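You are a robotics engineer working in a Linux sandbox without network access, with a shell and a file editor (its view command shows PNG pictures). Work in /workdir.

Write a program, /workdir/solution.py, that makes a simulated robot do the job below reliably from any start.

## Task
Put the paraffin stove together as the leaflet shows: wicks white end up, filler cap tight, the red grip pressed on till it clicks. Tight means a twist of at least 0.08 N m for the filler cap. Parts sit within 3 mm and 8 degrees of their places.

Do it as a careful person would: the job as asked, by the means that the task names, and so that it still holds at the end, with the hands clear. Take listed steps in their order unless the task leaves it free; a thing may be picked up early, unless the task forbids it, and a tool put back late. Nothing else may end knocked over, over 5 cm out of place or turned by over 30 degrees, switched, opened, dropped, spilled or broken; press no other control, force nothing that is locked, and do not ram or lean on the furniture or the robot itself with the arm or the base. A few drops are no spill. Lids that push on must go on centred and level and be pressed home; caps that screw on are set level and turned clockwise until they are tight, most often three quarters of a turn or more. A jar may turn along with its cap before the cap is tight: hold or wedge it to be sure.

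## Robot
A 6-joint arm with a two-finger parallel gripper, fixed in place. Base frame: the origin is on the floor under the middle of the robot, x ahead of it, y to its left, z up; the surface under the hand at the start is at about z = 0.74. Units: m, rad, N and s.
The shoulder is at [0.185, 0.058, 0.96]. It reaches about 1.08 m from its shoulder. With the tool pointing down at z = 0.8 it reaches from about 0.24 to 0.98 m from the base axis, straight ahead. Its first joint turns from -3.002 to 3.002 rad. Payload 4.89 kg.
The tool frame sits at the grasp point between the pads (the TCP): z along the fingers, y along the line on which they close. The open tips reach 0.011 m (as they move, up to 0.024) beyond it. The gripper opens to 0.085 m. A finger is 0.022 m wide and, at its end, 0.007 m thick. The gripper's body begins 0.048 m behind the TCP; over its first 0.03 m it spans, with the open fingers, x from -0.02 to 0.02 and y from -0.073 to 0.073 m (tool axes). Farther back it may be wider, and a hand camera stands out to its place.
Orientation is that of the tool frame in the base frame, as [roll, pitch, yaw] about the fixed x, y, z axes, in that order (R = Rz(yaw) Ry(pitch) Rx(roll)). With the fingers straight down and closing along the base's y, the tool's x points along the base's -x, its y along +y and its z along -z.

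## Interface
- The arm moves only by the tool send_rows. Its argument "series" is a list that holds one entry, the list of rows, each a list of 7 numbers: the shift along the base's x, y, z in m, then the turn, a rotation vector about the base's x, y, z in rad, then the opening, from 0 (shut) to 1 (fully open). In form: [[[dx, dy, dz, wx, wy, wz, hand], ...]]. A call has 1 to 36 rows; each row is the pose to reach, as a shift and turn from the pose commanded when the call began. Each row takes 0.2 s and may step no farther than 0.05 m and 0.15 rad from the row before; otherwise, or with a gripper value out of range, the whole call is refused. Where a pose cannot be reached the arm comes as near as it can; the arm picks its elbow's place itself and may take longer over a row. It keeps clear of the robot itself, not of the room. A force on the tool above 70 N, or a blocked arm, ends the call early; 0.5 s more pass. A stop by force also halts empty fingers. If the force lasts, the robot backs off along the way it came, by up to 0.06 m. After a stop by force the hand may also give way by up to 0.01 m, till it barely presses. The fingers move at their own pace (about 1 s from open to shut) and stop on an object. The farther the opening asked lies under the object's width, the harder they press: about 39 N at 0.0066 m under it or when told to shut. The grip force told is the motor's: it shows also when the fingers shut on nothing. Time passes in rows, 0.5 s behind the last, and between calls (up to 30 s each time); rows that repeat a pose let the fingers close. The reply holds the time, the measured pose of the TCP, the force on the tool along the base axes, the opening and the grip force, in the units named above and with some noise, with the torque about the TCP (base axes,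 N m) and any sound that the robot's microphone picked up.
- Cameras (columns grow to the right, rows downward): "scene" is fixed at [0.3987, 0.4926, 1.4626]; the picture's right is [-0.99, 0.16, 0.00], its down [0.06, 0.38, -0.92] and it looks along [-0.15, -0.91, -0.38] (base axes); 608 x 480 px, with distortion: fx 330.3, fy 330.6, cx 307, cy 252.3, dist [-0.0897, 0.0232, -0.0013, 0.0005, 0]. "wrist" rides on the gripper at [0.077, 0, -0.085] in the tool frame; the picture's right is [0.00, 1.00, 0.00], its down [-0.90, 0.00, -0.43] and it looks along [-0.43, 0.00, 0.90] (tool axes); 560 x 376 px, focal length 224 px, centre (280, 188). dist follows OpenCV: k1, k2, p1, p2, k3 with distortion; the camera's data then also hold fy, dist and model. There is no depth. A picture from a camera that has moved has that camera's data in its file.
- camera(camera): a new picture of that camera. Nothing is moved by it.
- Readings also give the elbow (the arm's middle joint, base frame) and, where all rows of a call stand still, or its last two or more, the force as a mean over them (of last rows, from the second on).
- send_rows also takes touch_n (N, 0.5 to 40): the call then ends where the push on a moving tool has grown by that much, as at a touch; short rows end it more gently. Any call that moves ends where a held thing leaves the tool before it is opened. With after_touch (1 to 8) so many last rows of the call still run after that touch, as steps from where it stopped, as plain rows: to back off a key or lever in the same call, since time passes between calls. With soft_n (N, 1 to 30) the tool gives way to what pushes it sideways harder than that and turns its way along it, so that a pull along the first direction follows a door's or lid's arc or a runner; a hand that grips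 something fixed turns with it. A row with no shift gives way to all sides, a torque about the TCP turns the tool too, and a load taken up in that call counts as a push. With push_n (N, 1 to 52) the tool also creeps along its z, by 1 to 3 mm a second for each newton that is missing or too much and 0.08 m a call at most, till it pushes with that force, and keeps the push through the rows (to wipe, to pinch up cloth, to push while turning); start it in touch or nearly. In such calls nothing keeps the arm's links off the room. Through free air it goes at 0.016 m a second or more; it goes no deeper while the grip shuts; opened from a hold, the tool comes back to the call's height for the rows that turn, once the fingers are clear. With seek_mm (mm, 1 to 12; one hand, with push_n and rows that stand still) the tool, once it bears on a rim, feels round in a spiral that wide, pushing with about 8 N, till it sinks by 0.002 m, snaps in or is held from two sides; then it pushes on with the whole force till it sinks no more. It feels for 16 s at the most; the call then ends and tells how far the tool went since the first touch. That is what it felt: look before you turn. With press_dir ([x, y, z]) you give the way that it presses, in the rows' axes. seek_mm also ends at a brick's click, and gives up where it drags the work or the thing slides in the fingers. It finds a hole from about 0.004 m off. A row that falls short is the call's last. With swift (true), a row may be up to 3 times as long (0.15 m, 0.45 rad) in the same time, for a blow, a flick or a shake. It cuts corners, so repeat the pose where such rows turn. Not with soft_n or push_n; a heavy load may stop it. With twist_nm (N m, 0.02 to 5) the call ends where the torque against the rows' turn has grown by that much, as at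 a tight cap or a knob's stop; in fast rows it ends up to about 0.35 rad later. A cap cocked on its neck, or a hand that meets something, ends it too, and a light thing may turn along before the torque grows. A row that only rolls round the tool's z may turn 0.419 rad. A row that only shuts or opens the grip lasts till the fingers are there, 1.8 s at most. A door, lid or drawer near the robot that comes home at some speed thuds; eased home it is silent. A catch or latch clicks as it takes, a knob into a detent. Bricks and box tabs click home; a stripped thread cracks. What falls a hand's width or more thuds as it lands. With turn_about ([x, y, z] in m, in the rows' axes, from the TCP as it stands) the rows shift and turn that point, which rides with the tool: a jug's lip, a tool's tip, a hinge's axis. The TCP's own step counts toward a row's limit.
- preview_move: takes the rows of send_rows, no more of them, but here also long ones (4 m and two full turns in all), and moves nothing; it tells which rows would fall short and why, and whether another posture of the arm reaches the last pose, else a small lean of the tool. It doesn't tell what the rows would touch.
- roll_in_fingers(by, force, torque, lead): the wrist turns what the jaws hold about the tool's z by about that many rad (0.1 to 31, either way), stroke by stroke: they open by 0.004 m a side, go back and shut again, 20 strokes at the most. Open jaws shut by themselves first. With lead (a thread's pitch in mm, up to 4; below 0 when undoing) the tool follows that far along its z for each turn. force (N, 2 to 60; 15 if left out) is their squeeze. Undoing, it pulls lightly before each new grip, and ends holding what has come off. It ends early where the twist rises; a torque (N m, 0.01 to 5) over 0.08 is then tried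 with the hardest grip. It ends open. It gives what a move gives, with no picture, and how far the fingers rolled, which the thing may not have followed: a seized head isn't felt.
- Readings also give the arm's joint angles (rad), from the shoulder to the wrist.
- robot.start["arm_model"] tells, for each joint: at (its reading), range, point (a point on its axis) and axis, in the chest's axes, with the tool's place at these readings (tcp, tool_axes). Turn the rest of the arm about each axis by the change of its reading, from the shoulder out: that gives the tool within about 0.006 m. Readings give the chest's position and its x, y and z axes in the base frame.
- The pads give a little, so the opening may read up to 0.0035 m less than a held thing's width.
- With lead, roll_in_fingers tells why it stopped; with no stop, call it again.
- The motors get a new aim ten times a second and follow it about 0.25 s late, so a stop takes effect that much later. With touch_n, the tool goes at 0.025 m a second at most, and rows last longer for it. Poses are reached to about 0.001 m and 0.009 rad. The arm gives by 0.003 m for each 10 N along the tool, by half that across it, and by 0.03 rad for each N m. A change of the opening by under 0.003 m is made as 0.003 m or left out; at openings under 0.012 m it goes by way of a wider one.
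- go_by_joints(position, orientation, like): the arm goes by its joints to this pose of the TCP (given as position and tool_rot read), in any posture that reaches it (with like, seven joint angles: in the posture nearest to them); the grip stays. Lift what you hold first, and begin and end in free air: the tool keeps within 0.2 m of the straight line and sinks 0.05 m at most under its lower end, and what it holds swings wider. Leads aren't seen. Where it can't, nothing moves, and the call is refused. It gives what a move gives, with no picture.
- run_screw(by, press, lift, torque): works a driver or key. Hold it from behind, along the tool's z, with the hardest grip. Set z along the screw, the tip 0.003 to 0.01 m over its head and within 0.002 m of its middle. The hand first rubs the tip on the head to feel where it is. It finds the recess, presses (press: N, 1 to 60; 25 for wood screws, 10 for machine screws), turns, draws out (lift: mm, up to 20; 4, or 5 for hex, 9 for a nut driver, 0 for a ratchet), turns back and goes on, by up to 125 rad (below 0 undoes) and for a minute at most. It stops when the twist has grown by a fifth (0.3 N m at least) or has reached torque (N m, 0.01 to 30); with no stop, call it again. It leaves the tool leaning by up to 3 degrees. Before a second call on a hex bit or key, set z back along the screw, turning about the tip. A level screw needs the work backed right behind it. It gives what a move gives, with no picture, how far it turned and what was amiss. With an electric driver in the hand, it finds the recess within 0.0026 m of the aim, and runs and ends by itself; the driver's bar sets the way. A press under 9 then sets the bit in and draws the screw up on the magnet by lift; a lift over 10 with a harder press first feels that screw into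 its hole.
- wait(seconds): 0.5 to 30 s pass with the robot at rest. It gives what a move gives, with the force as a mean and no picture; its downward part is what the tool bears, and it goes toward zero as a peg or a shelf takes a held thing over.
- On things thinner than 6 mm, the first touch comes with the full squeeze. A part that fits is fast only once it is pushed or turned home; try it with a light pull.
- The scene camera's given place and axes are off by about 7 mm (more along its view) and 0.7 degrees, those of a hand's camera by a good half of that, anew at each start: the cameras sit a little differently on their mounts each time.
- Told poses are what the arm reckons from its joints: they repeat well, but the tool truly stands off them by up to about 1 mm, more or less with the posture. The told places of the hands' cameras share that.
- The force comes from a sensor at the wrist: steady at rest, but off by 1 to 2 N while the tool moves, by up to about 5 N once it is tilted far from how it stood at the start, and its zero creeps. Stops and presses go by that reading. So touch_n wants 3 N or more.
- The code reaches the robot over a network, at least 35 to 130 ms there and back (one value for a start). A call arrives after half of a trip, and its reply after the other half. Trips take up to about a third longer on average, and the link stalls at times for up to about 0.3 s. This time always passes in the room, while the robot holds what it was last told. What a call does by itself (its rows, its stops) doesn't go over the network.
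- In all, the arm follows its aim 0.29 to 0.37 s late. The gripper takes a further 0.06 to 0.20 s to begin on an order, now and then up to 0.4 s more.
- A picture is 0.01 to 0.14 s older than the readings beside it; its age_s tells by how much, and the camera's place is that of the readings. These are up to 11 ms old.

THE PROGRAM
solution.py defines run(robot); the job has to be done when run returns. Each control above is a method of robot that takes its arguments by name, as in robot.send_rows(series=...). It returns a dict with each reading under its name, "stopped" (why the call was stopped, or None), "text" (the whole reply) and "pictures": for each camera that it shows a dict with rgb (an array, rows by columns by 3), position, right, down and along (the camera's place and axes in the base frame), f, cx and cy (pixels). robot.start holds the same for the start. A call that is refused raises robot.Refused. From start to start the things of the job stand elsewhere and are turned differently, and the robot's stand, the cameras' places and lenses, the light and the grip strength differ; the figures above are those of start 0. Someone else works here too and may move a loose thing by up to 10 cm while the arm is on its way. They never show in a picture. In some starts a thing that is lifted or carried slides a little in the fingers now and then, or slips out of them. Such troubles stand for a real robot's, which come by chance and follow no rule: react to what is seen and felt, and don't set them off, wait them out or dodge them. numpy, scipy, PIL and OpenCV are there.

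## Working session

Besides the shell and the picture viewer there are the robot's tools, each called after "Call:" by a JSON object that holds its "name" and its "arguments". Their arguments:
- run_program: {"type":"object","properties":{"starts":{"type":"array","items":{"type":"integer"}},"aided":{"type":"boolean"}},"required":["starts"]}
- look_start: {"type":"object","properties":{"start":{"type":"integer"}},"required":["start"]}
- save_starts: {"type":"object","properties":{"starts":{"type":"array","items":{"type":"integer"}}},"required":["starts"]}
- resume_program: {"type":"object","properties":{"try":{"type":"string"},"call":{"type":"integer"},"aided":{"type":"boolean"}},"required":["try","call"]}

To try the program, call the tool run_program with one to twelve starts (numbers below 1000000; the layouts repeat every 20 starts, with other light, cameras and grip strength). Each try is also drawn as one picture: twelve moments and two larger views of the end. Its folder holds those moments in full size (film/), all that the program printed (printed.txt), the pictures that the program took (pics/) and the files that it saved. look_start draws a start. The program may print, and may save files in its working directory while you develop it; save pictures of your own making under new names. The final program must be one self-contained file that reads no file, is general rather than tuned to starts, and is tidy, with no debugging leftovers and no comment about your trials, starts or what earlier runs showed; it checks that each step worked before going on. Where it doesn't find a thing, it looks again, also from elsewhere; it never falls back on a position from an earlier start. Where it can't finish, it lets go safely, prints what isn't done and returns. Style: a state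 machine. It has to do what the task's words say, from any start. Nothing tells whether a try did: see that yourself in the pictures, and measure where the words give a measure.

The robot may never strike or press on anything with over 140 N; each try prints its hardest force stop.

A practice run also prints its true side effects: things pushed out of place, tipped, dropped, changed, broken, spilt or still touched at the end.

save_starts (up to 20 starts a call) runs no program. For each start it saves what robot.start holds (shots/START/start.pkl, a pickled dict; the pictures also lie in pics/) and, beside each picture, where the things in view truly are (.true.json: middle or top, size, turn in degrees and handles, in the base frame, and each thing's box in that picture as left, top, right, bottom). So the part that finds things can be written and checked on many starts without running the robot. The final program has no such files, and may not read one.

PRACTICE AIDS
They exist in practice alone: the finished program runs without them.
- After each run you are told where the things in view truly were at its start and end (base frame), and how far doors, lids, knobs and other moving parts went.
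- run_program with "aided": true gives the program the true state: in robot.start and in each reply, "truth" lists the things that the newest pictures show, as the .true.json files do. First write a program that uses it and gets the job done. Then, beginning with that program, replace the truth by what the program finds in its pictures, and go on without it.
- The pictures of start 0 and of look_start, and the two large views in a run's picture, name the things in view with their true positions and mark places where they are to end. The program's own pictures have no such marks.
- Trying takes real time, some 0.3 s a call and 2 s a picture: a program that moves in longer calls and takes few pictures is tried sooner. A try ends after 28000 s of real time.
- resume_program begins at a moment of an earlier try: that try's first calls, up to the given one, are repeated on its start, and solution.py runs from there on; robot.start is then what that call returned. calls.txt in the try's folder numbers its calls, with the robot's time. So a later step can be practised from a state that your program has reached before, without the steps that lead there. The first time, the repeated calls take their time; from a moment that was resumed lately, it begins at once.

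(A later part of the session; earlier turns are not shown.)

```bash
cd /workdir; cat src/a_head.py src/b_arm.py src/c_view.py
```

```text
"""Assemble the paraffin stove in the leaflet's order, guided by the wrist camera and by touch."""
from functools import lru_cache

import cv2
import numpy as np
from scipy.ndimage import binary_dilation
from scipy.spatial.transform import Rotation

UP = np.array([0.0, 0.0, 1.0])
TAU = 2 * np.pi
TABLE = 0.74


class Trouble(Exception):
    """A step did not go as planned; the text says what was seen or felt."""


# ---------------------------------------------------------------- geometry

def unit(v):
    return v / np.maximum(np.linalg.norm(v, axis=-1, keepdims=True), 1e-12)


def wrap(angle, period=TAU):
    return (angle + period / 2) % period - period / 2


def turn(vector):
    return Rotation.from_rotvec(vector).as_matrix()


def yawed(angle):
    return turn(np.multiply.outer(angle, UP))


def pitched(angle):
    return turn(np.multiply.outer(angle, [0, 1, 0]))


def radial(angle):
    angle = np.asarray(angle, float)
    return np.stack([np.cos(angle), np.sin(angle), np.zeros_like(angle)], -1)


def bearing(v):
    return np.arctan2(v[..., 1], v[..., 0])


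def flat(v):
    return np.hypot(v[..., 0], v[..., 1])


def at_height(p, z):
    return np.array([p[0], p[1], z])


def hand_down(heading, lean=0.0):
    """Tool axes with the fingers down (leaning ahead by `lean`) and the camera facing `heading`."""
    return yawed(heading) @ pitched(-lean) @ np.diag([-1.0, 1.0, -1.0])


class Pose:
    """A rigid frame, or a stack of them: origin p and axes R (as columns)."""

    def __init__(self, p=(0, 0, 0), R=np.eye(3)):
        self.R = np.array(R, float)
        self.p = np.array(p, float) + np.zeros(self.R.shape[:-1])

    def __matmul__(self, other):
        return Pose(self.p + (self.R @ other.p[..., None])[..., 0], self.R @ other.R)

    def __call__(self, points):
        origin = self.p[:, None] if self.p.ndim > 1 else self.p
        return np.asarray(points, float) @ self.R.swapaxes(-1, -2) + origin

    def __getitem__(self, index):
        return Pose(self.p[index], self.R[index])

    def inv(self):
        return Pose(-(self.p[..., None, :] @ self.R)[..., 0, :], self.R.swapaxes(-1, -2))

    def times(self, other):
        """Every pose of this stack followed by every pose of the other, as one stack."""
        both = self[:, None] @ other
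        return Pose(both.p.reshape(-1, 3), both.R.reshape(-1, 3, 3))

    def shifted(self, offset):
        return Pose(self.p + offset, self.R)

    @property
    def axis(self):
        return self.R[..., 2]

    @property
    def yaw(self):
        return bearing(self.R[..., 0])

    @property
    def tilt(self):
        return np.arccos(np.clip(self.R[..., 2, 2], -1, 1))


# ---------------------------------------------------------------- the arm

FULL_GAP = 0.085
EASE = 0.008  # how much wider than a part the fingers open to let it go
CAMERA = np.array([0.077, 0, -0.085])


def tip_reach(gap):
    """How far the fingertips stand beyond the TCP; they swing on a parallel linkage."""
    return float(np.sqrt(0.05714 ** 2 - (gap / 2 - 0.0049) ** 2) - 0.0328)


def hand_balls(gap):
    """The hand as balls in the tool frame: rows of x, y, z, radius."""
    tip, half = tip_reach(gap), gap / 2
    balls = [(0, 0, -0.088, 0.04), (0, 0, -0.13, 0.045), (0, 0, -0.18, 0.045), (0, 0, -0.24, 0.06),
             (0.088, 0, -0.1, 0.026), (0.06, 0, -0.12, 0.02), (-0.055, 0, -0.11, 0.026)]
    for side in (-1, 1):
        balls += [(x, side * (half + 0.0035), tip - z, 0.0035)
                  for x in (-0.008, 0, 0.008) for z in (0.0035, 0.013, 0.023, 0.034)]
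        balls += [(x, side * (half + y), tip, 0) for x in (-0.011, 0.011) for y in (0, 0.007)]
        balls += [(x, side * (half + 0.008), tip - z, 0.006) for x in (-0.004, 0.004) for z in (0.02, 0.03)]
        balls += [(0, side * (half + 0.012), tip - 0.047, 0.016), (0, side * (0.04 + 0.18 * gap), -0.06, 0.02)]
    return np.array(balls)


class Reach:
    """What the arm can reach, from the link lengths in the robot's own model."""

    def __init__(self, start):
        model = start["arm_model"]
        points = np.array(model["point"]) + start["chest position"]
        tcp = np.array(model["tcp"]) + start["chest position"]
        along, hinge = np.array(model["tool_axes"][2]), np.array(model["axis"][1])

        def span(a, b):
            return np.linalg.norm(np.cross(b - a, hinge))

        self.hand = (tcp - points[5]) @ along
        wrist = tcp - self.hand * along
        self.root = at_height(points[0], points[1][2])
        self.side = (wrist - self.root) @ hinge
        self.link = span(points[4], wrist)
        self.length = span(points[1], points[3]) + span(points[3], points[4])

    def azimuth(self, p):
        return bearing(p - self.root)

    def wrist(self, pose):
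        """Where the forearm ends, the axis that it hinges on, and the way from there to the hand."""
        centre = pose.p - self.hand * pose.axis
        out = centre - self.root
        hinge = radial(bearing(out) - np.arcsin(np.clip(self.side / (flat(out) + 1e-6), -1, 1)) + np.pi / 2)
        link = unit(np.cross(pose.axis, hinge))
        return centre - self.side * hinge - self.link * link, hinge, link

    def spare(self, pose):
        """How much further the two long links could stretch at this tool pose."""
        return self.length - np.linalg.norm(self.wrist(pose)[0] - self.root, axis=-1)

    def strain(self, poses):
        """A cost for each tool pose: for turning and slanting the hand, and infinite out of reach."""
        end, _, link = self.wrist(poses)
        heading, slant = self.heading(poses) - self.azimuth(poses.p), np.pi - poses.tilt
        fine = ((abs(heading) < 2.3) & (slant < 1.08) & ((link * poses.R[..., 0]).sum(-1) < 0.92)
                & (self.spare(poses) > 0.008) & (flat(end - self.root) > 0.2))
        return np.where(fine, 0.3 * heading ** 2 + 1.5 * slant ** 2, np.inf)

    def leaned(self, pose):
        """The pose, leaning outward about the TCP no more than it takes to reach it."""
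        hinge = radial(self.azimuth(pose.p) - np.pi / 2)
        for lean in np.arange(0, 0.7, 0.01):
            tried = Pose(pose.p, turn(hinge * lean) @ pose.R)
            if self.spare(tried) > 0.008:
                return tried
        return self.drawn_in(tried)

    def drawn_in(self, pose):
        """The pose, moved toward the robot no more than it takes to reach it."""
        inward = -radial(self.azimuth(pose.p))
        for back in np.arange(0, 0.6, 0.005):
            tried = pose.shifted(inward * back)
            if self.spare(tried) > 0.008:
                break
        return tried

    def heading(self, pose):
        """The way the camera faces, counted so that it never passes the wrist's stop."""
        azimuth = self.azimuth(pose.p)
        return azimuth + wrap(bearing(pose.R[..., 1]) - np.pi / 2 - azimuth)


class Arm:
    """Moves the tool, keeping track of the pose last commanded."""

    def __init__(self, robot):
        self.robot = robot
        self.reach = Reach(robot.start)
        self.reading = robot.start
        self.aim = self.pose
        self.opening = self.gap
        self.sounds = []
        self.lost = False

    @property
    def pose(self):
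        return Pose(self.reading["position"], Rotation.from_euler("xyz", self.reading["tool_rot"]).as_matrix())

    @property
    def gap(self):
        return float(np.clip(self.reading["finger_gap"], 0, FULL_GAP))

    @property
    def force(self):
        return np.array(self.reading.get("mean force", self.reading["contact_force"]), float)

    def note(self, reading):
        self.reading = reading
        self.sounds += [line[6:].strip() for line in reading["text"].splitlines() if line.startswith("heard:")]
        self.lost = self.lost or "left the tool" in (reading["stopped"] or "")

    def send(self, poses, **options):
        """Run the poses as rows; tell whether something stopped the arm on the way."""
        while poses:
            rows = []
            for pose in poses[:36]:
                spin = Rotation.from_matrix(pose.R @ self.aim.R.T).as_rotvec()
                if np.linalg.norm(spin) > 2.9:
                    break
                rows.append([*map(float, pose.p - self.aim.p), *map(float, spin), self.opening / FULL_GAP])
            self.note(self.robot.send_rows(series=[rows], **options))
            self.aim, poses = poses[len(rows) - 1], poses[len(rows):]
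            if self.reading["stopped"] or any(words in self.reading["text"] for words in ("commanded pose", "short by")):
                self.aim = self.pose
                return True
        return False

    def line(self, start, goal, step, spin=0.12):
        """Poses along a straight line, with the hand turning the way that the wrist allows."""
        first, last = self.reach.heading(start), self.reach.heading(goal)
        base = yawed(-first) @ start.R
        tilt = Rotation.from_matrix(yawed(-last) @ goal.R @ base.T).as_rotvec()
        count = int(np.ceil(max(np.linalg.norm(goal.p - start.p) / step,
                                (abs(last - first) + np.linalg.norm(tilt)) / spin, 1)))
        return [Pose(start.p + (goal.p - start.p) * s, yawed(first + (last - first) * s) @ turn(tilt * s) @ base)
                for s in np.arange(1, count + 1) / count]

    def go(self, *goals, step=0.035):
        """Move through free air by way of these poses, and come to rest."""
        poses, last = [], self.aim
        for corner in goals:
            for pose in self.line(last, corner, step):
                pose = pose if self.reach.spare(pose) > 0.003 else self.reach.leaned(pose)
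                poses += self.line(poses[-1] if poses else self.aim, pose, 0.048, 0.145)
            last = corner
        if self.send(poses + poses[-1:]):
            raise Trouble(self.reading["stopped"] or "the arm fell short")
        if np.linalg.norm(self.pose.p - self.aim.p) > 0.004 and np.linalg.norm(self.force) < 6:
            self.aim = self.pose
            raise Trouble("the arm is not where it was sent")

    def shift(self, offset, step=0.01):
        """Move by an offset without turning; tell whether the arm was stopped."""
        poses = self.line(self.aim, self.aim.shifted(offset), step)
        return self.send(poses + poses[-1:])

    def feel(self, offset, force, step=0.004):
        """Move by an offset until the push has grown by `force`; tell whether it did."""
        return self.send(self.line(self.aim, self.aim.shifted(offset), step), touch_n=force)

    def bring(self, point, target, tolerance=0.0005, tries=3):
        """Shift sideways until a point of the tool frame stands over the target."""
        for _ in range(tries):
            error = at_height(target - self.pose(point), 0)
            if flat(error) < tolerance:
                return
            self.shift(error * (1 if flat(error) > 0.0015 else 0.7))

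    def set_gap(self, gap):
        self.opening = float(np.clip(gap, 0, FULL_GAP))
        self.send([self.aim])
        self.lost = False


# ---------------------------------------------------------------- pictures

def told_pose(picture):
    u, _, vt = np.linalg.svd(np.stack([picture[k] for k in ("right", "down", "along")], 1).astype(float))
    return Pose(picture["position"], u @ vt)


def sample(image, pixels):
    """Bilinear samples of an image at pixel places of any shape; zero outside."""
    places = np.clip(pixels, -9, 9000).astype(np.float32).reshape(-1, 2)
    count = len(places)
    grid = np.concatenate([places, np.zeros((-count % 512 + 512, 2), np.float32)]).reshape(-1, 512, 2)
    values = cv2.remap(image, grid, None, cv2.INTER_LINEAR)
    return values.reshape(-1, *image.shape[2:])[:count].reshape(*pixels.shape[:-1], *image.shape[2:])


def doubled(directions):
    """Directions with their angles doubled, which makes opposite ones alike."""
    x, y = directions[..., 0], directions[..., 1]
    return np.stack([x * x - y * y, 2 * x * y], -1)


def hand_hulls(gap):
    """Convex pieces, in the tool frame, that cover what the wrist camera sees of the hand."""
    tip, half = tip_reach(gap), gap / 2

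    def slab(side, x, inner, outer, z):
        return [(a, side * b, z) for a in (-x, x) for b in (inner, outer)]

    tip -= 0.001
    hulls = [slab(1, 0.021, -0.04, 0.04, -0.054) + slab(1, 0.04, -0.04, 0.04, -0.085)]
    for side in (-1, 1):
        hulls += [slab(side, 0.011, half, half + 0.007, tip) + slab(side, 0.011, half, half + 0.007, tip - 0.04),
                  slab(side, 0.007, half + 0.002, half + 0.014, tip - 0.007)
                  + slab(side, 0.007, half + 0.002, half + 0.015, tip - 0.04),
                  slab(side, 0.01, half + 0.002, half + 0.014, tip - 0.038)
                  + slab(side, 0.018, half, half + 0.014, tip - 0.052) + slab(side, 0.018, 0.005, 0.02, -0.072),
                  slab(side, 0.007, half + 0.01, half + 0.031, tip - 0.041)
                  + slab(side, 0.007, 0.035, 0.066 + 0.1 * gap, -0.058 - 0.25 * gap)
                  + slab(side, 0.007, 0.035, 0.06, -0.09)]
    return [np.array(h) for h in hulls]


class View:
    """A picture with its camera. `error` corrects the told camera by a shift and a turn."""

    def __init__(self, picture, error=np.zeros(6), tool=None, gap=FULL_GAP):
        self.picture, self.told, self.tool, self.gap = picture, told_pose(picture), tool, gap
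        self.size = np.array(picture["rgb"].shape[1::-1])
        self.rgb = cv2.GaussianBlur(picture["rgb"].astype(np.float32), (0, 0), 0.6)
        self.tone = np.sqrt(self.rgb + 8) * 20
        self.grain = 1.5 + float(np.median(np.linalg.norm(np.diff(self.tone, axis=0), axis=2)))
        self.fields, self.known = {}, None
        self.correct(error)

    def correct(self, error):
        self.error = np.array(error)
        self.camera = self.camera_with(error)
        self.fields.clear()
        self.free = np.ones(self.rgb.shape[:2], np.float32)
        self.free[:3], self.free[-3:], self.free[:, :3], self.free[:, -3:] = 0, 0, 0, 0
        if self.tool is not None:
            for hull in hand_hulls(self.gap):
                corners = np.clip(self.project(self.tool(hull)), -3000, 3000)
                cv2.fillConvexPoly(self.free, cv2.convexHull(np.round(corners).astype(np.int32)), 0)
            self.free = cv2.erode(self.free, np.ones((3, 3)))

    def camera_with(self, error):
        return self.told @ Pose(error[:3], turn(error[3:6]))

    def project(self, points, error=None):
        camera, error = (self.camera, self.error) if error is None else (self.camera_with(error), error)
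        local = (points - camera.p) @ camera.R
        xy = local[..., :2] / np.maximum(local[..., 2:], 1e-3)
        picture = self.picture
        if "dist" in picture:
            k1, k2 = picture["dist"][:2]
            r2 = np.minimum((xy ** 2).sum(-1, keepdims=True), 3)
            xy = xy * (1 + k1 * r2 + k2 * r2 ** 2)
        focal = np.array([picture["f"], picture.get("fy", picture["f"])])
        return xy * focal + [picture["cx"], picture["cy"]]

    def without(self, things):
        """This view, blind to edges along the outlines of these things, so that nothing else is fitted to them."""
        view = View(self.picture, self.error, self.tool, self.gap)
        view.known = np.zeros((*self.free.shape, 2), np.float32)
        for shape, pose in things:
            edges = in_sight(shape, pose, self, [thing for thing in things if thing[1] is not pose])
            ends = [self.project(pose(edges[:, :3] + edges[:, 3:6] * s)) for s in (-0.003, 0.003)]
            for a, b in zip(*ends):
                way = doubled(unit(b - a)[::-1] * [-1, 1])
                cv2.line(view.known, np.round(a).astype(int), np.round(b).astype(int), way.tolist(), 2)
        return view

    def novel(self, pixels, normals):
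        """Whether edges at these places would be other than the known ones."""
        return self.known is None or (sample(self.known, pixels) * doubled(normals)).sum(-1) < 0.6

    def sees(self, points):
        return sample(self.free, self.project(points)) > 0.9

    def colour(self, points):
        return sample(self.rgb, self.project(points))

    def tints(self, points, table):
        """Colours against the table's, as logarithms: red over green, blue over green, brightness."""
        ratio = np.log(((self.rgb if points is None else self.colour(points)) + 6) / (table + 6))
        return ratio[..., [0, 2, 1]] - ratio[..., 1:2] * [1, 1, 0]

    def table_colour(self):
        """The commonest of the cool colours in sight."""
        colours = self.rgb[self.free > 0] + 6
        colours = colours[(colours[:, 2] > 0.95 * colours[:, 0]) & (colours[:, 1] > 60)]
        cells = np.round(np.log(colours[:, ::2] / colours[:, 1:2]) / 0.025) @ [1, 1000]
        values, counts = np.unique(cells, return_counts=True)
        return np.median(colours[cells == values[counts.argmax()]], 0) - 6

    def field(self, blur):
        """Edge directions as doubled angles, with strong and moderate edges counting nearly alike."""
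        if blur not in self.fields:
            smooth = cv2.GaussianBlur(self.tone, (0, 0), 0.5 + 0.25 * blur)
            gx, gy = (cv2.Sobel(smooth, cv2.CV_32F, *d, scale=0.125) for d in ((1, 0), (0, 1)))
            field = doubled(np.stack([gx, gy], -1)).sum(2)
            strength = np.linalg.norm(field, axis=2)
            nearby = cv2.GaussianBlur(cv2.dilate(strength, np.ones((3, 3))), (0, 0), 1.0)
            field *= (self.free / (nearby + 25 + 4 * np.median(strength)))[..., None]
            if self.known is not None:
                field -= self.known * np.maximum((field * self.known).sum(2, keepdims=True), 0)
            self.fields[blur] = cv2.GaussianBlur(field, (0, 0), blur) if blur else field
        return self.fields[blur]

    def normals(self, points, tangents, error=None):
        pixels = self.project(points, error)
        along = unit(self.project(points + 1e-4 * tangents, error) - pixels)
        return pixels, np.stack([-along[..., 1], along[..., 0]], -1)

    def agreement(self, points, tangents, blur):
        """For each model point, how well a picture edge runs along it (-1 to 1), and if it is in sight."""
        pixels, n = self.normals(points, tangents)
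        return (sample(self.field(blur), pixels) * doubled(n)).sum(-1), sample(self.free, pixels)

    def edges_near(self, points, tangents, signs, span, error=None):
        """The picture edge within `span` pixels of each model point: how clear it is, place and normal.

        A row of `signs` that is not zero says how the colour has to change from inside to outside.
        """
        pixels, n = self.normals(points, tangents, error)
        steps = np.arange(-span - 0.5, span + 0.51, 0.25)
        profile = sample(self.tone, pixels[:, None] + n[:, None] * steps[:, None])
        slope, steps = profile[:, 4:] - profile[:, :-4], steps[2:-2]
        strength = np.where(signs.any(1)[:, None], (slope * signs[:, None]).sum(2), np.linalg.norm(slope, axis=2))
        peak = (strength[:, 1:-1] >= strength[:, :-2]) & (strength[:, 1:-1] > strength[:, 2:])
        merit = np.where(peak, strength[:, 1:-1], 0) * np.exp(-0.7 * (steps[1:-1] / span) ** 2)
        best, rows = merit.argmax(1) + 1, np.arange(len(points))
        before, top, after = (strength[rows, best + k] for k in (-1, 0, 1))
        offset = steps[best] + 0.125 * np.clip((before - after) / np.minimum(before - 2 * top + after, -1e-6), -1, 1)
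        places = pixels + n * offset[:, None]
        found = (merit.max(1) > 0) & (sample(self.free, places) > 0.9) & self.novel(places, n)
        return found * np.clip(top / self.grain - 1, 0, 1), places, n
```

```bash
cd /workdir; cat src/d_shapes.py src/e_fit.py
```

```text
# ---------------------------------------------------------------- shapes

PLAIN = (0, 0, 0)
FROM_BRASS = (-0.6, -0.15, 0.75)
FROM_RED = (-0.6, 0.55, 0.55)
FROM_WHITE = (0.7, 0, -0.7)
FROM_GLINT = (-0.75, -0.6, -0.25)
FROM_STEEL = (-1.7, 1.35, 1.1)
TO_GREEN = (-0.8, 0.5, -0.3)
FROM_DARK = (0.58, 0.58, 0.58)
TO_DARK = (-0.58, -0.58, -0.58)
TO_BRASS = (0.85, 0.4, -0.3)


def hoop(radius, *heights, count=6):
    return np.vstack([radius * radial((np.arange(count) + k / 2) * TAU / count) + UP * z
                      for k, z in enumerate(heights)])


def drum(radius, foot, top, bore=-1.0, at=(0, 0)):
    """An upright cylinder or tube."""
    return [at[0], at[1], radius, bore, foot, top]


def edge_rows(points, tangents, change, facing):
    """Edge points as rows: place, tangent, the way that has to face the eye, change of colour outward."""
    return np.hstack([points, tangents, facing * np.cross(tangents, UP), np.tile(change, (len(points), 1))])


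def circle(radius, z, at=(0, 0), change=PLAIN, facing=0):
    count = int(np.clip(TAU * radius / 0.004, 20, 72))
    angles = np.arange(count) * TAU / count
    return edge_rows(at_height(at, z) + radius * radial(angles), radial(angles + np.pi / 2), change, facing)


def border(corners, change=PLAIN, facing=0, step=0.004):
    """Edge points along a run of straight lines, which goes anticlockwise round its inside."""
    rows = []
    for a, b in zip(np.array(corners[:-1], float), np.array(corners[1:], float)):
        count = int(np.ceil(np.linalg.norm(b - a) / step))
        along = (np.arange(count)[:, None] + 0.5) / count
        rows.append(edge_rows(a + (b - a) * along, np.tile(unit(b - a), (count, 1)), change, facing))
    return np.vstack(rows)


def disc(radius, foot, top, at=(0, 0), change=PLAIN):
    """The silhouette of a flat disc; with foot and top exchanged, that of a hole."""
    return np.vstack([circle(radius, foot, at, change, 1), circle(radius, top, at, change, -1)])


def block(x0, x1, y, foot, top, change=PLAIN):
    """The silhouette of a low block."""
    corners = [(x1, y), (x0, y), (x0, -y), (x1, -y), (x1, y)]
    return np.vstack([border([(*c, z) for c in corners], change, facing) for z, facing in ((foot, 1), (top, -1))])


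def spun(edges, angle):
    """Edge points turned about the upright axis."""
    return np.hstack([edges[:, k:k + 3] @ yawed(angle).T for k in (0, 3, 6)] + [edges[:, 9:]])


class Shape:
    """A thing in its own frame, whose origin is the middle of its foot.

    `walls` are drums whose sides show as edges; `bulk` are further drums that only take up room.
    """

    def __init__(self, edges, walls=(), bulk=(), flank=PLAIN):
        self.edges, self.flank = np.vstack(edges), flank
        self.walls = np.array(walls, float).reshape(-1, 6)
        self.drums = np.vstack([self.walls, np.array(bulk, float).reshape(-1, 6)])
        self.height = self.drums[:, 5].max()
        self.radius = (np.hypot(self.drums[:, 0], self.drums[:, 1]) + self.drums[:, 2]).max()
        self.middle = UP * self.height / 2
        self.flip = Pose(2 * self.middle, turn([np.pi, 0, 0]))
        self.cloud = np.vstack([hoop(radius, z, count=int(4 + radius / 0.004)) + [x, y, 0]
                                for x, y, radius, _, foot, top in self.drums
                                for z in np.linspace(foot, top, 2 + int((top - foot) / max(radius, 0.012) * 1.5))])

    def outline(self, eye):
        """The edge points in sight from `eye`, with the silhouettes of the walls."""
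        if eye[2] > self.height:
            rows = [self.edges[((eye - self.edges[:, :3]) * self.edges[:, 6:9]).sum(1) >= 0]]
        else:
            rows = [self.edges * (np.arange(12) < 6)]
        for x, y, radius, _, foot, top in self.walls:
            toward = eye - [x, y, 0]
            if flat(toward) > 1.3 * radius:
                for side in (-1, 1):
                    rim = [x, y, 0] + radius * radial(bearing(toward) + side * np.arccos(radius / flat(toward)))
                    rows.append(border([at_height(rim, z) for z in (foot, top)[::side]], self.flank,
                                       step=max(0.003, (top - foot) / 9.5)))
        rows = np.vstack(rows)
        return rows[~self.hides(eye, rows[:, :3])]

    def hides(self, eye, points, margin=-0.0004):
        radius, bore, foot, top = self.drums[:, 2:].T
        ray, start = (eye - points)[:, None], points[:, None, :2] - self.drums[:, :2]
        rise = np.where(abs(ray[..., 2]) < 1e-6, 1e-6, ray[..., 2])
        first, last = np.sort([np.clip((z - points[:, 2:]) / rise, 0, 1) for z in (foot - margin, top + margin)], 0)
        closest = np.clip(-(ray[..., :2] * start).sum(2) / ((ray[..., :2] ** 2).sum(2) + 1e-12), first, last)
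        near, *ends = (np.linalg.norm(start + t[..., None] * ray[..., :2], axis=2) for t in (closest, first, last))
        return ((last > first) & (near < radius + margin) & (np.maximum(*ends) > bore - margin)).any(1)

    def distance(self, points):
        """How far each point is from the bulk."""
        radius, bore, foot, top = self.drums[:, 2:].T
        out, z = np.linalg.norm(points[:, None, :2] - self.drums[:, :2], axis=2), points[:, 2:]
        across, along = np.maximum(out - radius, bore - out), np.maximum(foot - z, z - top)
        outside = np.hypot(np.maximum(across, 0), np.maximum(along, 0))
        return (outside + np.minimum(np.maximum(across, along), 0)).min(1)


def sleeve(radius, height, wall):
    return Shape([circle(radius, height), circle(radius - wall, height), circle(radius, 0), circle(radius - wall, 0)],
                 [drum(radius, 0, height, radius - wall)])


THIRDS = np.arange(3) * TAU / 3
TUBES = 0.045 * radial((np.arange(8) + 0.5) * TAU / 8)
SOCKETS = 0.103 * radial(THIRDS + np.pi)
NECK = 0.137 * radial(TAU / 3)
PIN = np.array([0.135, 0, 0])
PLATE, BOSS, SOCKET_TOP, NECK_TOP, PIN_TOP, LEVER_TOP = 0.09, 0.096, 0.076, 0.0675, 0.081, 0.0675

STOVE = Shape(
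    [circle(0.0862, PLATE, change=TO_GREEN), circle(0.0275, BOSS), circle(0.0095, 0.067, NECK, TO_BRASS),
     circle(0.0557, BOSS, change=TO_DARK), circle(0.0531, BOSS, change=FROM_DARK),
     circle(0.0766, BOSS, change=TO_DARK), circle(0.0741, BOSS, change=FROM_DARK),
     *[circle(0.0085, PLATE, at, FROM_BRASS) for at in TUBES],
     *[circle(0.006, SOCKET_TOP, at, FROM_DARK) for at in SOCKETS],
     *[circle(0.01, SOCKET_TOP, at) for at in SOCKETS],
     border([(0.095, -0.0067, LEVER_TOP), (0.142, -0.0067, LEVER_TOP), (0.142, 0.0067, LEVER_TOP),
             (0.095, 0.0067, LEVER_TOP)], TO_DARK)],
    bulk=[drum(0.1175, 0, 0.055), drum(0.0862, 0.055, PLATE), drum(0.0275, PLATE, BOSS),
          drum(0.0557, PLATE, BOSS, 0.0531), drum(0.0766, PLATE, BOSS, 0.0741),
          drum(0.016, 0, 0.055, at=NECK), drum(0.012, 0.055, 0.065, at=NECK),
          drum(0.003, LEVER_TOP, PIN_TOP, at=PIN),
          *[drum(0.007, LEVER_TOP - 0.003, LEVER_TOP, at=PIN * share) for share in (0.7, 0.85, 1)],
          *[drum(0.01, 0.045, SOCKET_TOP, at=at) for at in SOCKETS]])
CAP = Shape([circle(0.0163, 0, change=FROM_BRASS, facing=1), circle(0.0166, 0.0159, change=FROM_BRASS, facing=-1),
             circle(0.0166, 0.0159, change=FROM_GLINT, facing=1), circle(0.013, 0)],
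            [drum(0.0163, 0, 0.014)], [drum(0.015, 0, 0.016)])
GRIP = Shape([circle(0.0106, 0, change=FROM_RED, facing=1), circle(0.0109, 0.0205, change=FROM_RED, facing=-1),
              circle(0.0109, 0.0205, facing=1), circle(0.008, 0.024, facing=1), circle(0.0033, 0)],
             [drum(0.0106, 0, 0.0205)], [drum(0.008, 0.0205, 0.024)])
WICK = Shape([circle(0.0047, 0.0587, facing=-1), circle(0.0053, 0.044, change=FROM_WHITE, facing=1),
              circle(0.005, 0.001, facing=1)], [drum(0.0053, 0.002, 0.058)])
SMALL_SLEEVE = sleeve(0.033, 0.075, 0.003)
LARGE_SLEEVE = sleeve(0.0608, 0.08, 0.0028)
SHIELD = sleeve(0.0818, 0.0975, 0.002)
SPREADER = Shape([disc(0.0367, 0.006, 0.009), circle(0.0072, 0.025, facing=-1)], [drum(0.0075, 0.009, 0.025)],
                 [drum(0.0367, 0.006, 0.009), drum(0.028, 0, 0.006)])
POST = Shape([circle(0.009, 0.14), circle(0.009, 0.1352), circle(0.0035, 0.14, facing=1),
              circle(0.0016, 0.152, facing=-1), circle(0.0049, 0.0005, facing=1)],
             [drum(0.006, 0.005, 0.133), drum(0.009, 0.1352, 0.14), drum(0.0035, 0.14, 0.147)],
             [drum(0.0016, 0.147, 0.152), drum(0.0045, 0, 0.005)], FROM_STEEL)
EYES = 0.103 * radial(THIRDS + np.pi)
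RING = Shape(
    [disc(0.0941, 0, 0.0035), disc(0.0765, 0.0035, 0.0005), *[disc(0.0107, 0.001, 0.007, at) for at in EYES],
     *[disc(0.0048, 0.006, 0.002, at) for at in EYES],
     *[spun(block(0.041, 0.075, 0.001, 0.004, 0.021), angle) for angle in THIRDS]],
    bulk=[drum(0.094, 0, 0.0035, 0.0765), *[drum(0.0107, 0, 0.007, 0.0048, at) for at in EYES],
          *[drum(0.001, 0.004, 0.021, at=r * radial(a)) for a in THIRDS for r in np.arange(0.042, 0.094, 0.005)]])


def rack(length, width, height, holes):
    """A wooden block; the drums that stand for it leave the holes' room free."""
    return Shape([block(-length / 2, length / 2, width / 2, 0, height, FROM_BRASS),
                  *[circle(0.0062, height, at, FROM_DARK, 1) for at in holes]],
                 bulk=[drum(0.02, 0, height, at=(x, y)) for x in np.linspace(-1, 1, 6) * (length / 2 - 0.02)
                       for y in np.linspace(-1, 1, 2) * (width / 2 - 0.02)])


LEAFLET = Shape([border([(0, -0.22, 0), (0, 0.22, 0)])],
                bulk=[drum(r, 0, 0.32, at=(-r, y)) for r, count in ((0.03, 12), (0.1, 4))
                      for y in np.linspace(r - 0.23, 0.23 - r, count)])
WICK_HOLES = np.array([(x, y, 0) for y in (-0.017, 0.017) for x in (-0.045, -0.015, 0.015, 0.045)])
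POST_HOLES = np.array([(x, 0, 0) for x in (-0.036, 0, 0.036)])
WICK_RACK = rack(0.124, 0.067, 0.022, WICK_HOLES)
POST_RACK = rack(0.109, 0.04, 0.03, POST_HOLES)


# ---------------------------------------------------------------- kinds of things

class Coat:
    """Points within a thing, and the bounds of the colour that they show (see View.tints)."""

    def __init__(self, points, red, blue, bright):
        self.points, self.bounds = points, np.array([red, blue, bright])

    def likeness(self, tints, shade=0.0):
        beyond = np.maximum(np.maximum(self.bounds[:, 0] - [0, 0, shade] - tints, tints - self.bounds[:, 1]), 0)
        return np.exp(-0.5 * ((beyond / [0.03, 0.04, 0.2]) ** 2).sum(-1))


class Kind:
    """How a kind of thing looks and how it is handled.

    `period` is the turn that maps it onto itself, 0 if it is round. As a rule the pads take it across
    `width`, `out` from its axis, with their tips at the height `tips`; `holds` are all the pairs of height
    and width at which they can. It goes `entry` deep into its seat and is set down with the force `push`.
    """

    def __init__(self, name, shape, *coats, period=0.0, width=0.0, out=0.0, tips=0.0, holds=(), entry=0.0,
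                 push=8.0):
        self.name, self.shape, self.coats, self.coat, self.period = name, shape, coats, coats[0], period
        self.width, self.out, self.tips, self.entry, self.push = width, out, tips, entry, push
        self.holds = [hold if isinstance(hold, tuple) else (hold, width) for hold in holds]
        self.tube = len(shape.walls) == 1 and shape.walls[0, 3] > 0
        self.rod = shape.height > 4 * shape.radius
        self.size = max(shape.height / 2, shape.radius)
        self.play = 0.012 if self.rod and width < 0.015 else 0.016


WOOD = (0.2, 0.45), (-0.6, -0.25), (-0.7, 0.4)
GREY = (0.055, 0.2), (-0.17, -0.02), (-1.5, -0.1)
PAPER = Coat(None, (0.1, 0.25), (-0.25, -0.09), (-0.25, 0.7))
TANK = Kind("stove", STOVE, Coat(hoop(0.113, 0.035, 0.035), (-0.9, -0.15), (-0.7, -0.15), (-1.6, 0.2)), period=TAU)
WICK_STAND = Kind("wick rack", WICK_RACK, Coat(hoop(0.026, 0.018, 0.012), *WOOD), period=np.pi)
POST_STAND = Kind("post rack", POST_RACK, Coat(hoop(0.016, 0.025, 0.012), *WOOD), period=np.pi)
FILLER_CAP = Kind("filler cap", CAP, Coat(hoop(0.009, 0.012), (0.1, 0.6), (-1.8, -0.42), (-1.5, 0.6)),
                  width=0.0335, tips=0.004, holds=[0.005, 0.008, 0.011], entry=0.011, push=6)
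LEVER_GRIP = Kind("red grip", GRIP, Coat(hoop(0.005, 0.014), (0.55, 2.0), (-0.4, 0.1), (-2.2, 0.2)),
                  width=0.0218, tips=0.006, holds=[0.007, 0.012, 0.016], entry=0.014, push=14)
STOVE_WICK = Kind("wick", WICK, Coat(hoop(0.002, 0.053), (0.07, 0.22), (-0.25, -0.05), (-0.45, 0.7)),
                  Coat(hoop(0.002, 0.01, 0.023, 0.036, count=2), (0.17, 0.5), (-1.4, -0.4), (-1.4, 0.3)),
                  width=0.0105, tips=0.044, holds=[0.052, 0.046, 0.034, 0.022, 0.01, (0.03, 0.059)], entry=0.035,
                  push=12)
SMALL = Kind("small sleeve", SMALL_SLEEVE, Coat(hoop(0.03, 0.03, 0.06), *GREY),
             width=0.066, tips=0.048, holds=[0.06], entry=0.006)
FLAME_SPREADER = Kind("flame spreader", SPREADER, Coat(hoop(0.026, 0.008, 0.008), *GREY),
                      width=0.015, tips=0.0115, holds=[0.02, (0.0075, 0.0734)], entry=0.006, push=6)
LARGE = Kind("large sleeve", LARGE_SLEEVE, Coat(hoop(0.058, 0.03, 0.06), *GREY),
             width=0.003, out=0.0594, tips=0.058, holds=[0.07], entry=0.006)
HEAT_SHIELD = Kind("heat shield", SHIELD, Coat(hoop(0.079, 0.03, 0.07), (-0.7, -0.12), (0.2, 0.7), (-1.8, 0.2)),
                   width=0.003, out=0.0808, tips=0.075, holds=[0.087], entry=0.006)
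STOVE_POST = Kind("post", POST,
                  Coat(hoop(0.002, 0.045, 0.07, 0.095, 0.12, count=3), (0.08, 0.14), (-0.09, 0.0), (-0.45, 0.45)),
                  width=0.0175, tips=0.117, holds=[(z, 0.012) for z in (0.11, 0.09, 0.07, 0.05, 0.025)],
                  entry=0.021, push=10)
POT_RING = Kind("pot ring", RING, Coat(hoop(0.085, 0.002, 0.002), (0.04, 0.3), (-0.2, 0.02), (-2.5, -0.8)),
                period=TAU / 3, width=0.002, out=0.054, tips=0.004, holds=[0.013], entry=0.012)


# ---------------------------------------------------------------- fitting shapes to pictures

STANDING = 0.98  # the upward part of the axis of a thing that stands
SEATED = [0.001, 0.001, 0.002, 0.01, 0.01, 0.01]  # how far a part in a seat or a hole may be off


def unhidden(points, view, others):
    """Which points the view can see; `others` are (shape, pose) pairs that may hide them."""
    clear = view.sees(points)
    for shape, pose in others:
        back = pose.inv()
        clear[clear] &= ~shape.hides(back(view.camera.p), back(points[clear]))
    return clear


def in_sight(shape, pose, view, others=()):
    edges = shape.outline(pose.inv()(view.camera.p))
    points = pose(edges[:, :3])
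    return edges[unhidden(points, view, others) & view.novel(*view.normals(points, edges[:, 3:6] @ pose.R.T))]


class Fit:
    """The pose that lays a shape's edges onto those in the pictures.

    `slack` says how far the pose may be off (shift and turn, in `frame`), and `play` how far the camera
    may be. `support` is the share of the `count` edge points in sight that the pictures bear out.
    """

    def __init__(self, shape, pose, views, slack, others=(), frame=None, play=np.zeros(6), spans=(5, 3, 2, 1.5)):
        self.shape, self.views, self.frame = shape, views, frame or Pose(pose.p)
        self.local = self.frame.inv() @ pose
        self.scale = np.concatenate([slack, play])
        self.state = np.zeros(12)
        for span in spans:
            self.match(span, others)
            self.solve(span)
        self.pose, self.change = self.unpack(self.state)
        self.borne = self.clarity * (abs(self.misses(self.state)) < 0.9)
        self.support = float(self.borne.sum() / max(self.count, 12))

    def evidence(self, bar):
        """How much more of the edges is borne out than the share `bar`; edges that coincide count once."""
        shares = [[]]
        for _, _, places, _ in self.pairs:
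            _, cell, crowd = np.unique(np.round(places / 3) @ [1, 1000], return_inverse=True, return_counts=True)
            shares.append(1 / crowd[cell])
        return float(np.concatenate(shares) @ (self.borne - bar))

    def unpack(self, state):
        step = state * self.scale
        return self.frame @ Pose(step[:3], turn(step[3:6])) @ self.local, step[6:]

    def match(self, span, others):
        self.pairs, self.clarity, self.count = [], np.zeros(0), 0
        pose, change = self.unpack(self.state)
        for view in self.views:
            edges = in_sight(self.shape, pose, view, others)
            if len(edges):
                clarity, places, normals = view.edges_near(pose(edges[:, :3]), edges[:, 3:6] @ pose.R.T,
                                                           edges[:, 9:], span, view.error + change)
                self.pairs.append((view, edges[:, :3], places, normals))
                self.clarity = np.concatenate([self.clarity, clarity])
                self.count += len(edges)

    def misses(self, state):
        pose, change = self.unpack(state)
        return np.concatenate([[]] + [((view.project(pose(points), view.error + change) - places) * normals).sum(1)
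                                      for view, points, places, normals in self.pairs])

    def solve(self, span):
        """One step of robust least squares, with the slack as the prior."""
        free = np.flatnonzero(self.scale)
        misses = self.misses(self.state)
        slopes = np.stack([(self.misses(self.state + 0.01 * np.eye(12)[k]) - misses) / 0.01 for k in free], 1)
        step = np.zeros(len(free))
        for width in np.linspace(0.5, 0.25, 6) * span:
            weights = 1.5 * self.clarity / (1 + ((misses + slopes @ step) / width) ** 2)
            normal = slopes.T @ (slopes * weights[:, None]) + np.eye(len(free))
            step = -np.linalg.solve(normal, slopes.T @ (weights * misses) + self.state[free])
        self.state[free] += step


def fit_camera(shape, pose, views):
    """Fit a thing and the camera's mounting together, and correct the views: the Fit and the mounting's error."""
    results = []
    for guess in 0.007 * np.vstack([np.zeros(6), np.eye(6)[:3], -np.eye(6)[:3]]):
        for view in views:
            view.correct(guess)
        start = Pose(pose.p + at_height(views[0].told.R @ guess[:3], 0), pose.R)
        fit = Fit(shape, start, views, [0.01, 0.01, 0, 0, 0, 0.03], play=[0.006] * 3 + [0.008] * 3,
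                  spans=(12, 10, 8, 6, 4, 3, 2, 1.5, 1.5))
        results.append((fit, guess + fit.change))
    fit, error = max(results, key=lambda result: result[0].support)
    for view in views:
        view.correct(error)
    return fit, error


def turned_right(shape, pose, views, others=()):
    """The best fit of the stove among the eight turns at which its wick tubes look alike."""
    return max((Fit(shape, pose @ Pose(R=yawed(angle)), views, [0.002, 0.002, 0, 0, 0, 0.02], others, spans=(3, 2, 1.5))
                for angle in np.arange(8) * TAU / 8), key=lambda fit: fit.support)


def fit_held(kind, pose, view, others, doubt):
    """Fit a part in the fingers, `doubt` from where it is believed, allowing that it has slid down or swung."""
    pinch = view.tool @ Pose([0, 0, tip_reach(view.gap) - 0.009])
    slack = np.array([0.001, 0.0007, 0.0003, 0.008, 0.02, 0.008]) + doubt * np.array([1, 0, 1, 0, 15, 0])
    still = Fit(kind.shape, pose, [view], slack, others, pinch)
    edges = kind.shape.outline(pose.inv()(view.camera.p))
    lever = np.linalg.norm(pose(edges[:, :3]) - pinch.p, axis=1).max()
    guesses, scores = [], []
    for swing in np.arange(-12, 13) * 0.003 / lever if kind.period or doubt else (-0.02, 0, 0.02):
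        for slide in np.arange(-3 * doubt, min(kind.shape.height - kind.tips - 0.002, 0.024), 0.0015):
            guess = pinch @ Pose(R=pitched(swing)) @ pinch.inv() @ pose.shifted(-UP * slide)
            fit, seen = view.agreement(guess(edges[:, :3]), edges[:, 3:6] @ guess.R.T, 1)
            guesses.append((guess, np.array([slide, swing * lever])))
            scores.append((fit * seen).sum() / (seen.sum() + 0.2 * len(edges)) - 0.1 * abs(swing))
    picks = []
    for k in np.argsort(scores)[::-1]:
        if len(picks) < 4 and all(abs(guesses[k][1] - move).sum() > 0.005 for _, move in picks):
            picks.append(guesses[k])
    slid = max((Fit(kind.shape, guess, [view], [0.0003 + doubt, 0.0007, 0.0015, 0.008, 0.02, 0.008], others, pinch,
                    spans=(3, 2, 1.5)) for guess, _ in picks), key=lambda fit: fit.support)
    return slid if slid.support > still.support + 0.1 else still


def colour_match(kind, pose, views, table, others=(), shade=0.0):
    """How well the pictures show the kind's colour at this pose, from 0 to 1; it may be darker by `shade`."""
    match, standing = 1.0, pose.axis[2] > STANDING
    if standing and kind is STOVE_POST:
        return match  # a standing post mirrors the things round it and has no colour of its own
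    for coat in kind.coats[:1] if standing else kind.coats:
        points = pose(coat.points)
        values = np.concatenate([coat.likeness(view.tints(points, table), shade)[unhidden(points, view, others)]
                                 for view in views])
        match *= values.sum() / max(len(values), 3) if coat is kind.coat else (values.sum() + 3) / (len(values) + 3)
    return float(match)


def likely_spots(kind, view, table, centre, span):
    """Upright poses round `centre` at which colour and edges suggest the kind, the best first."""
    steps = np.arange(-span, span, 0.004)
    spots = centre + np.stack([*np.meshgrid(steps, steps), np.zeros((len(steps),) * 2)], -1).reshape(-1, 3)
    coat = kind.coat
    spots = spots[view.sees(spots + coat.points[0]) | view.sees(spots + coat.points[3])]
    skin = spots[:, None] + coat.points
    seen = view.sees(skin)
    colour = (coat.likeness(view.tints(skin, table)) * seen).sum(1) / np.maximum(seen.sum(1), 0.6 * len(coat.points))
    keep = np.argsort(-colour)[:min(600 if kind.period else 3000, (colour > 0.3).sum())]
    spots, colour = spots[keep], colour[keep]
    angles = np.arange(0, kind.period, 0.1) if kind.period else np.zeros(1)
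    scores = np.zeros((len(angles), len(spots)))
    for row, angle in zip(scores, angles):
        edges = spun(kind.shape.edges[::1 + len(kind.shape.edges) // 150], angle)
        points = spots[:, None] + edges[:, :3]
        fit, seen = view.agreement(points, edges[:, 3:6], 2)
        seen *= ((view.camera.p - points) * edges[:, 6:9]).sum(2) >= 0
        row[:] = colour ** 0.5 * (fit * seen).sum(1) / (seen.sum(1) + 0.1 * len(edges))
    best, poses = scores.max(0), []
    while len(poses) < 3 and len(best) and best.max() > 0.04:
        k = best.argmax()
        poses.append(Pose(spots[k], yawed(angles[scores[:, k].argmax()])))
        best[np.linalg.norm(spots - spots[k], axis=1) < 0.012] = 0
    return poses


def on_table(kind, pose, views, table, others):
    """Whether bare table shows round a thing that stands at this pose."""
    points = pose(hoop(kind.shape.radius + 0.012, 0, count=24))
    others = [*others, (kind.shape, pose)]
    tints = np.concatenate([view.tints(points, table)[unhidden(points, view, others)] for view in views])
    return (abs(tints[:, :2]).max(1) < 0.06).sum() > 0.25 * len(tints)


def search(kind, views, table, centre, span, others=(), height_slack=0.0):
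    """Where the kind stands upright, within `span` of `centre`: a Fit, or None."""
    best, merit = None, 0.0
    slack = [0.006, 0.006, height_slack, 0, 0, 0.1 * bool(kind.period)]
    for view in views:
        for pose in likely_spots(kind, view, table, centre, span):
            fit = Fit(kind.shape, pose, views, slack, others)
            colour = colour_match(kind, fit.pose, views, table, others)
            free = all(shape.distance(place.inv()(fit.pose(kind.coat.points))).min() > 0 for shape, place in others)
            if (free and fit.support > 0.45 and colour > 0.4 and fit.support * colour ** 0.3 > merit
                    and on_table(kind, fit.pose, views, table, others)):
                best, merit = fit, fit.support * colour ** 0.3
    return best


def bare_table(points, views, table):
    """Which points of the table's plane some view shows to be bare."""
    return np.any([view.sees(points) & (abs(view.tints(points, table)[..., :2]).max(-1) < 0.06) for view in views], 0)


def find_leaflet(stove, views, table):
    """The pose of the leaflet that leans behind the stove, from the line where its paper begins; or None."""
    grid = np.stack(np.meshgrid(np.arange(-0.36, -0.13, 0.004), np.arange(-0.5, 0.5, 0.004), 0), -1)[:, :, 0]
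    points = stove(grid)
    paper = np.any([view.sees(points) & (PAPER.likeness(view.tints(points, table)) > 0.5) for view in views], 0)
    paper &= ~bare_table(points, views, table)
    paper = grid[cv2.morphologyEx(paper.astype(np.uint8), cv2.MORPH_OPEN, np.ones((5, 2))) > 0]
    if len(paper) < 100:
        return None
    bands = []
    for angle in np.arange(-0.35, 0.35, 0.025):
        turned = paper @ yawed(angle)
        front = np.percentile(turned[:, 0], 99.5)
        bands.append((turned[turned[:, 0] > front - 0.025, 1], front, angle))
    band, front, angle = max(bands, key=lambda found: len(found[0]))
    foot = Pose([front, (band.min() + band.max()) / 2, 0], pitched(-0.33))
    return stove @ Pose(R=yawed(angle)) @ foot


def green_spots(view, height):
    """The places at this height that look most like the stove's green tank, the best first."""
    steps = np.arange(-1.2, 1.2, 0.01)
    grid = np.stack([*np.meshgrid(steps, steps), np.full((len(steps),) * 2, height)], -1)
    red, green, blue = np.moveaxis(view.colour(grid), -1, 0)
    mask = ((green > 1.25 * red + 2) & (green > 1.1 * blue + 2)).astype(np.float32)
    score = (cv2.blur(mask, (25, 25)) - cv2.blur(mask, (45, 45))) * (np.linalg.norm(grid[..., :2], axis=2) < 1.2)
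    spots = []
    while len(spots) < 3 and score.max() > 0.03:
        spots.append(grid[np.unravel_index(score.argmax(), score.shape)])
        score[np.linalg.norm(grid - spots[-1], axis=2) < 0.25] = 0
    return spots
```

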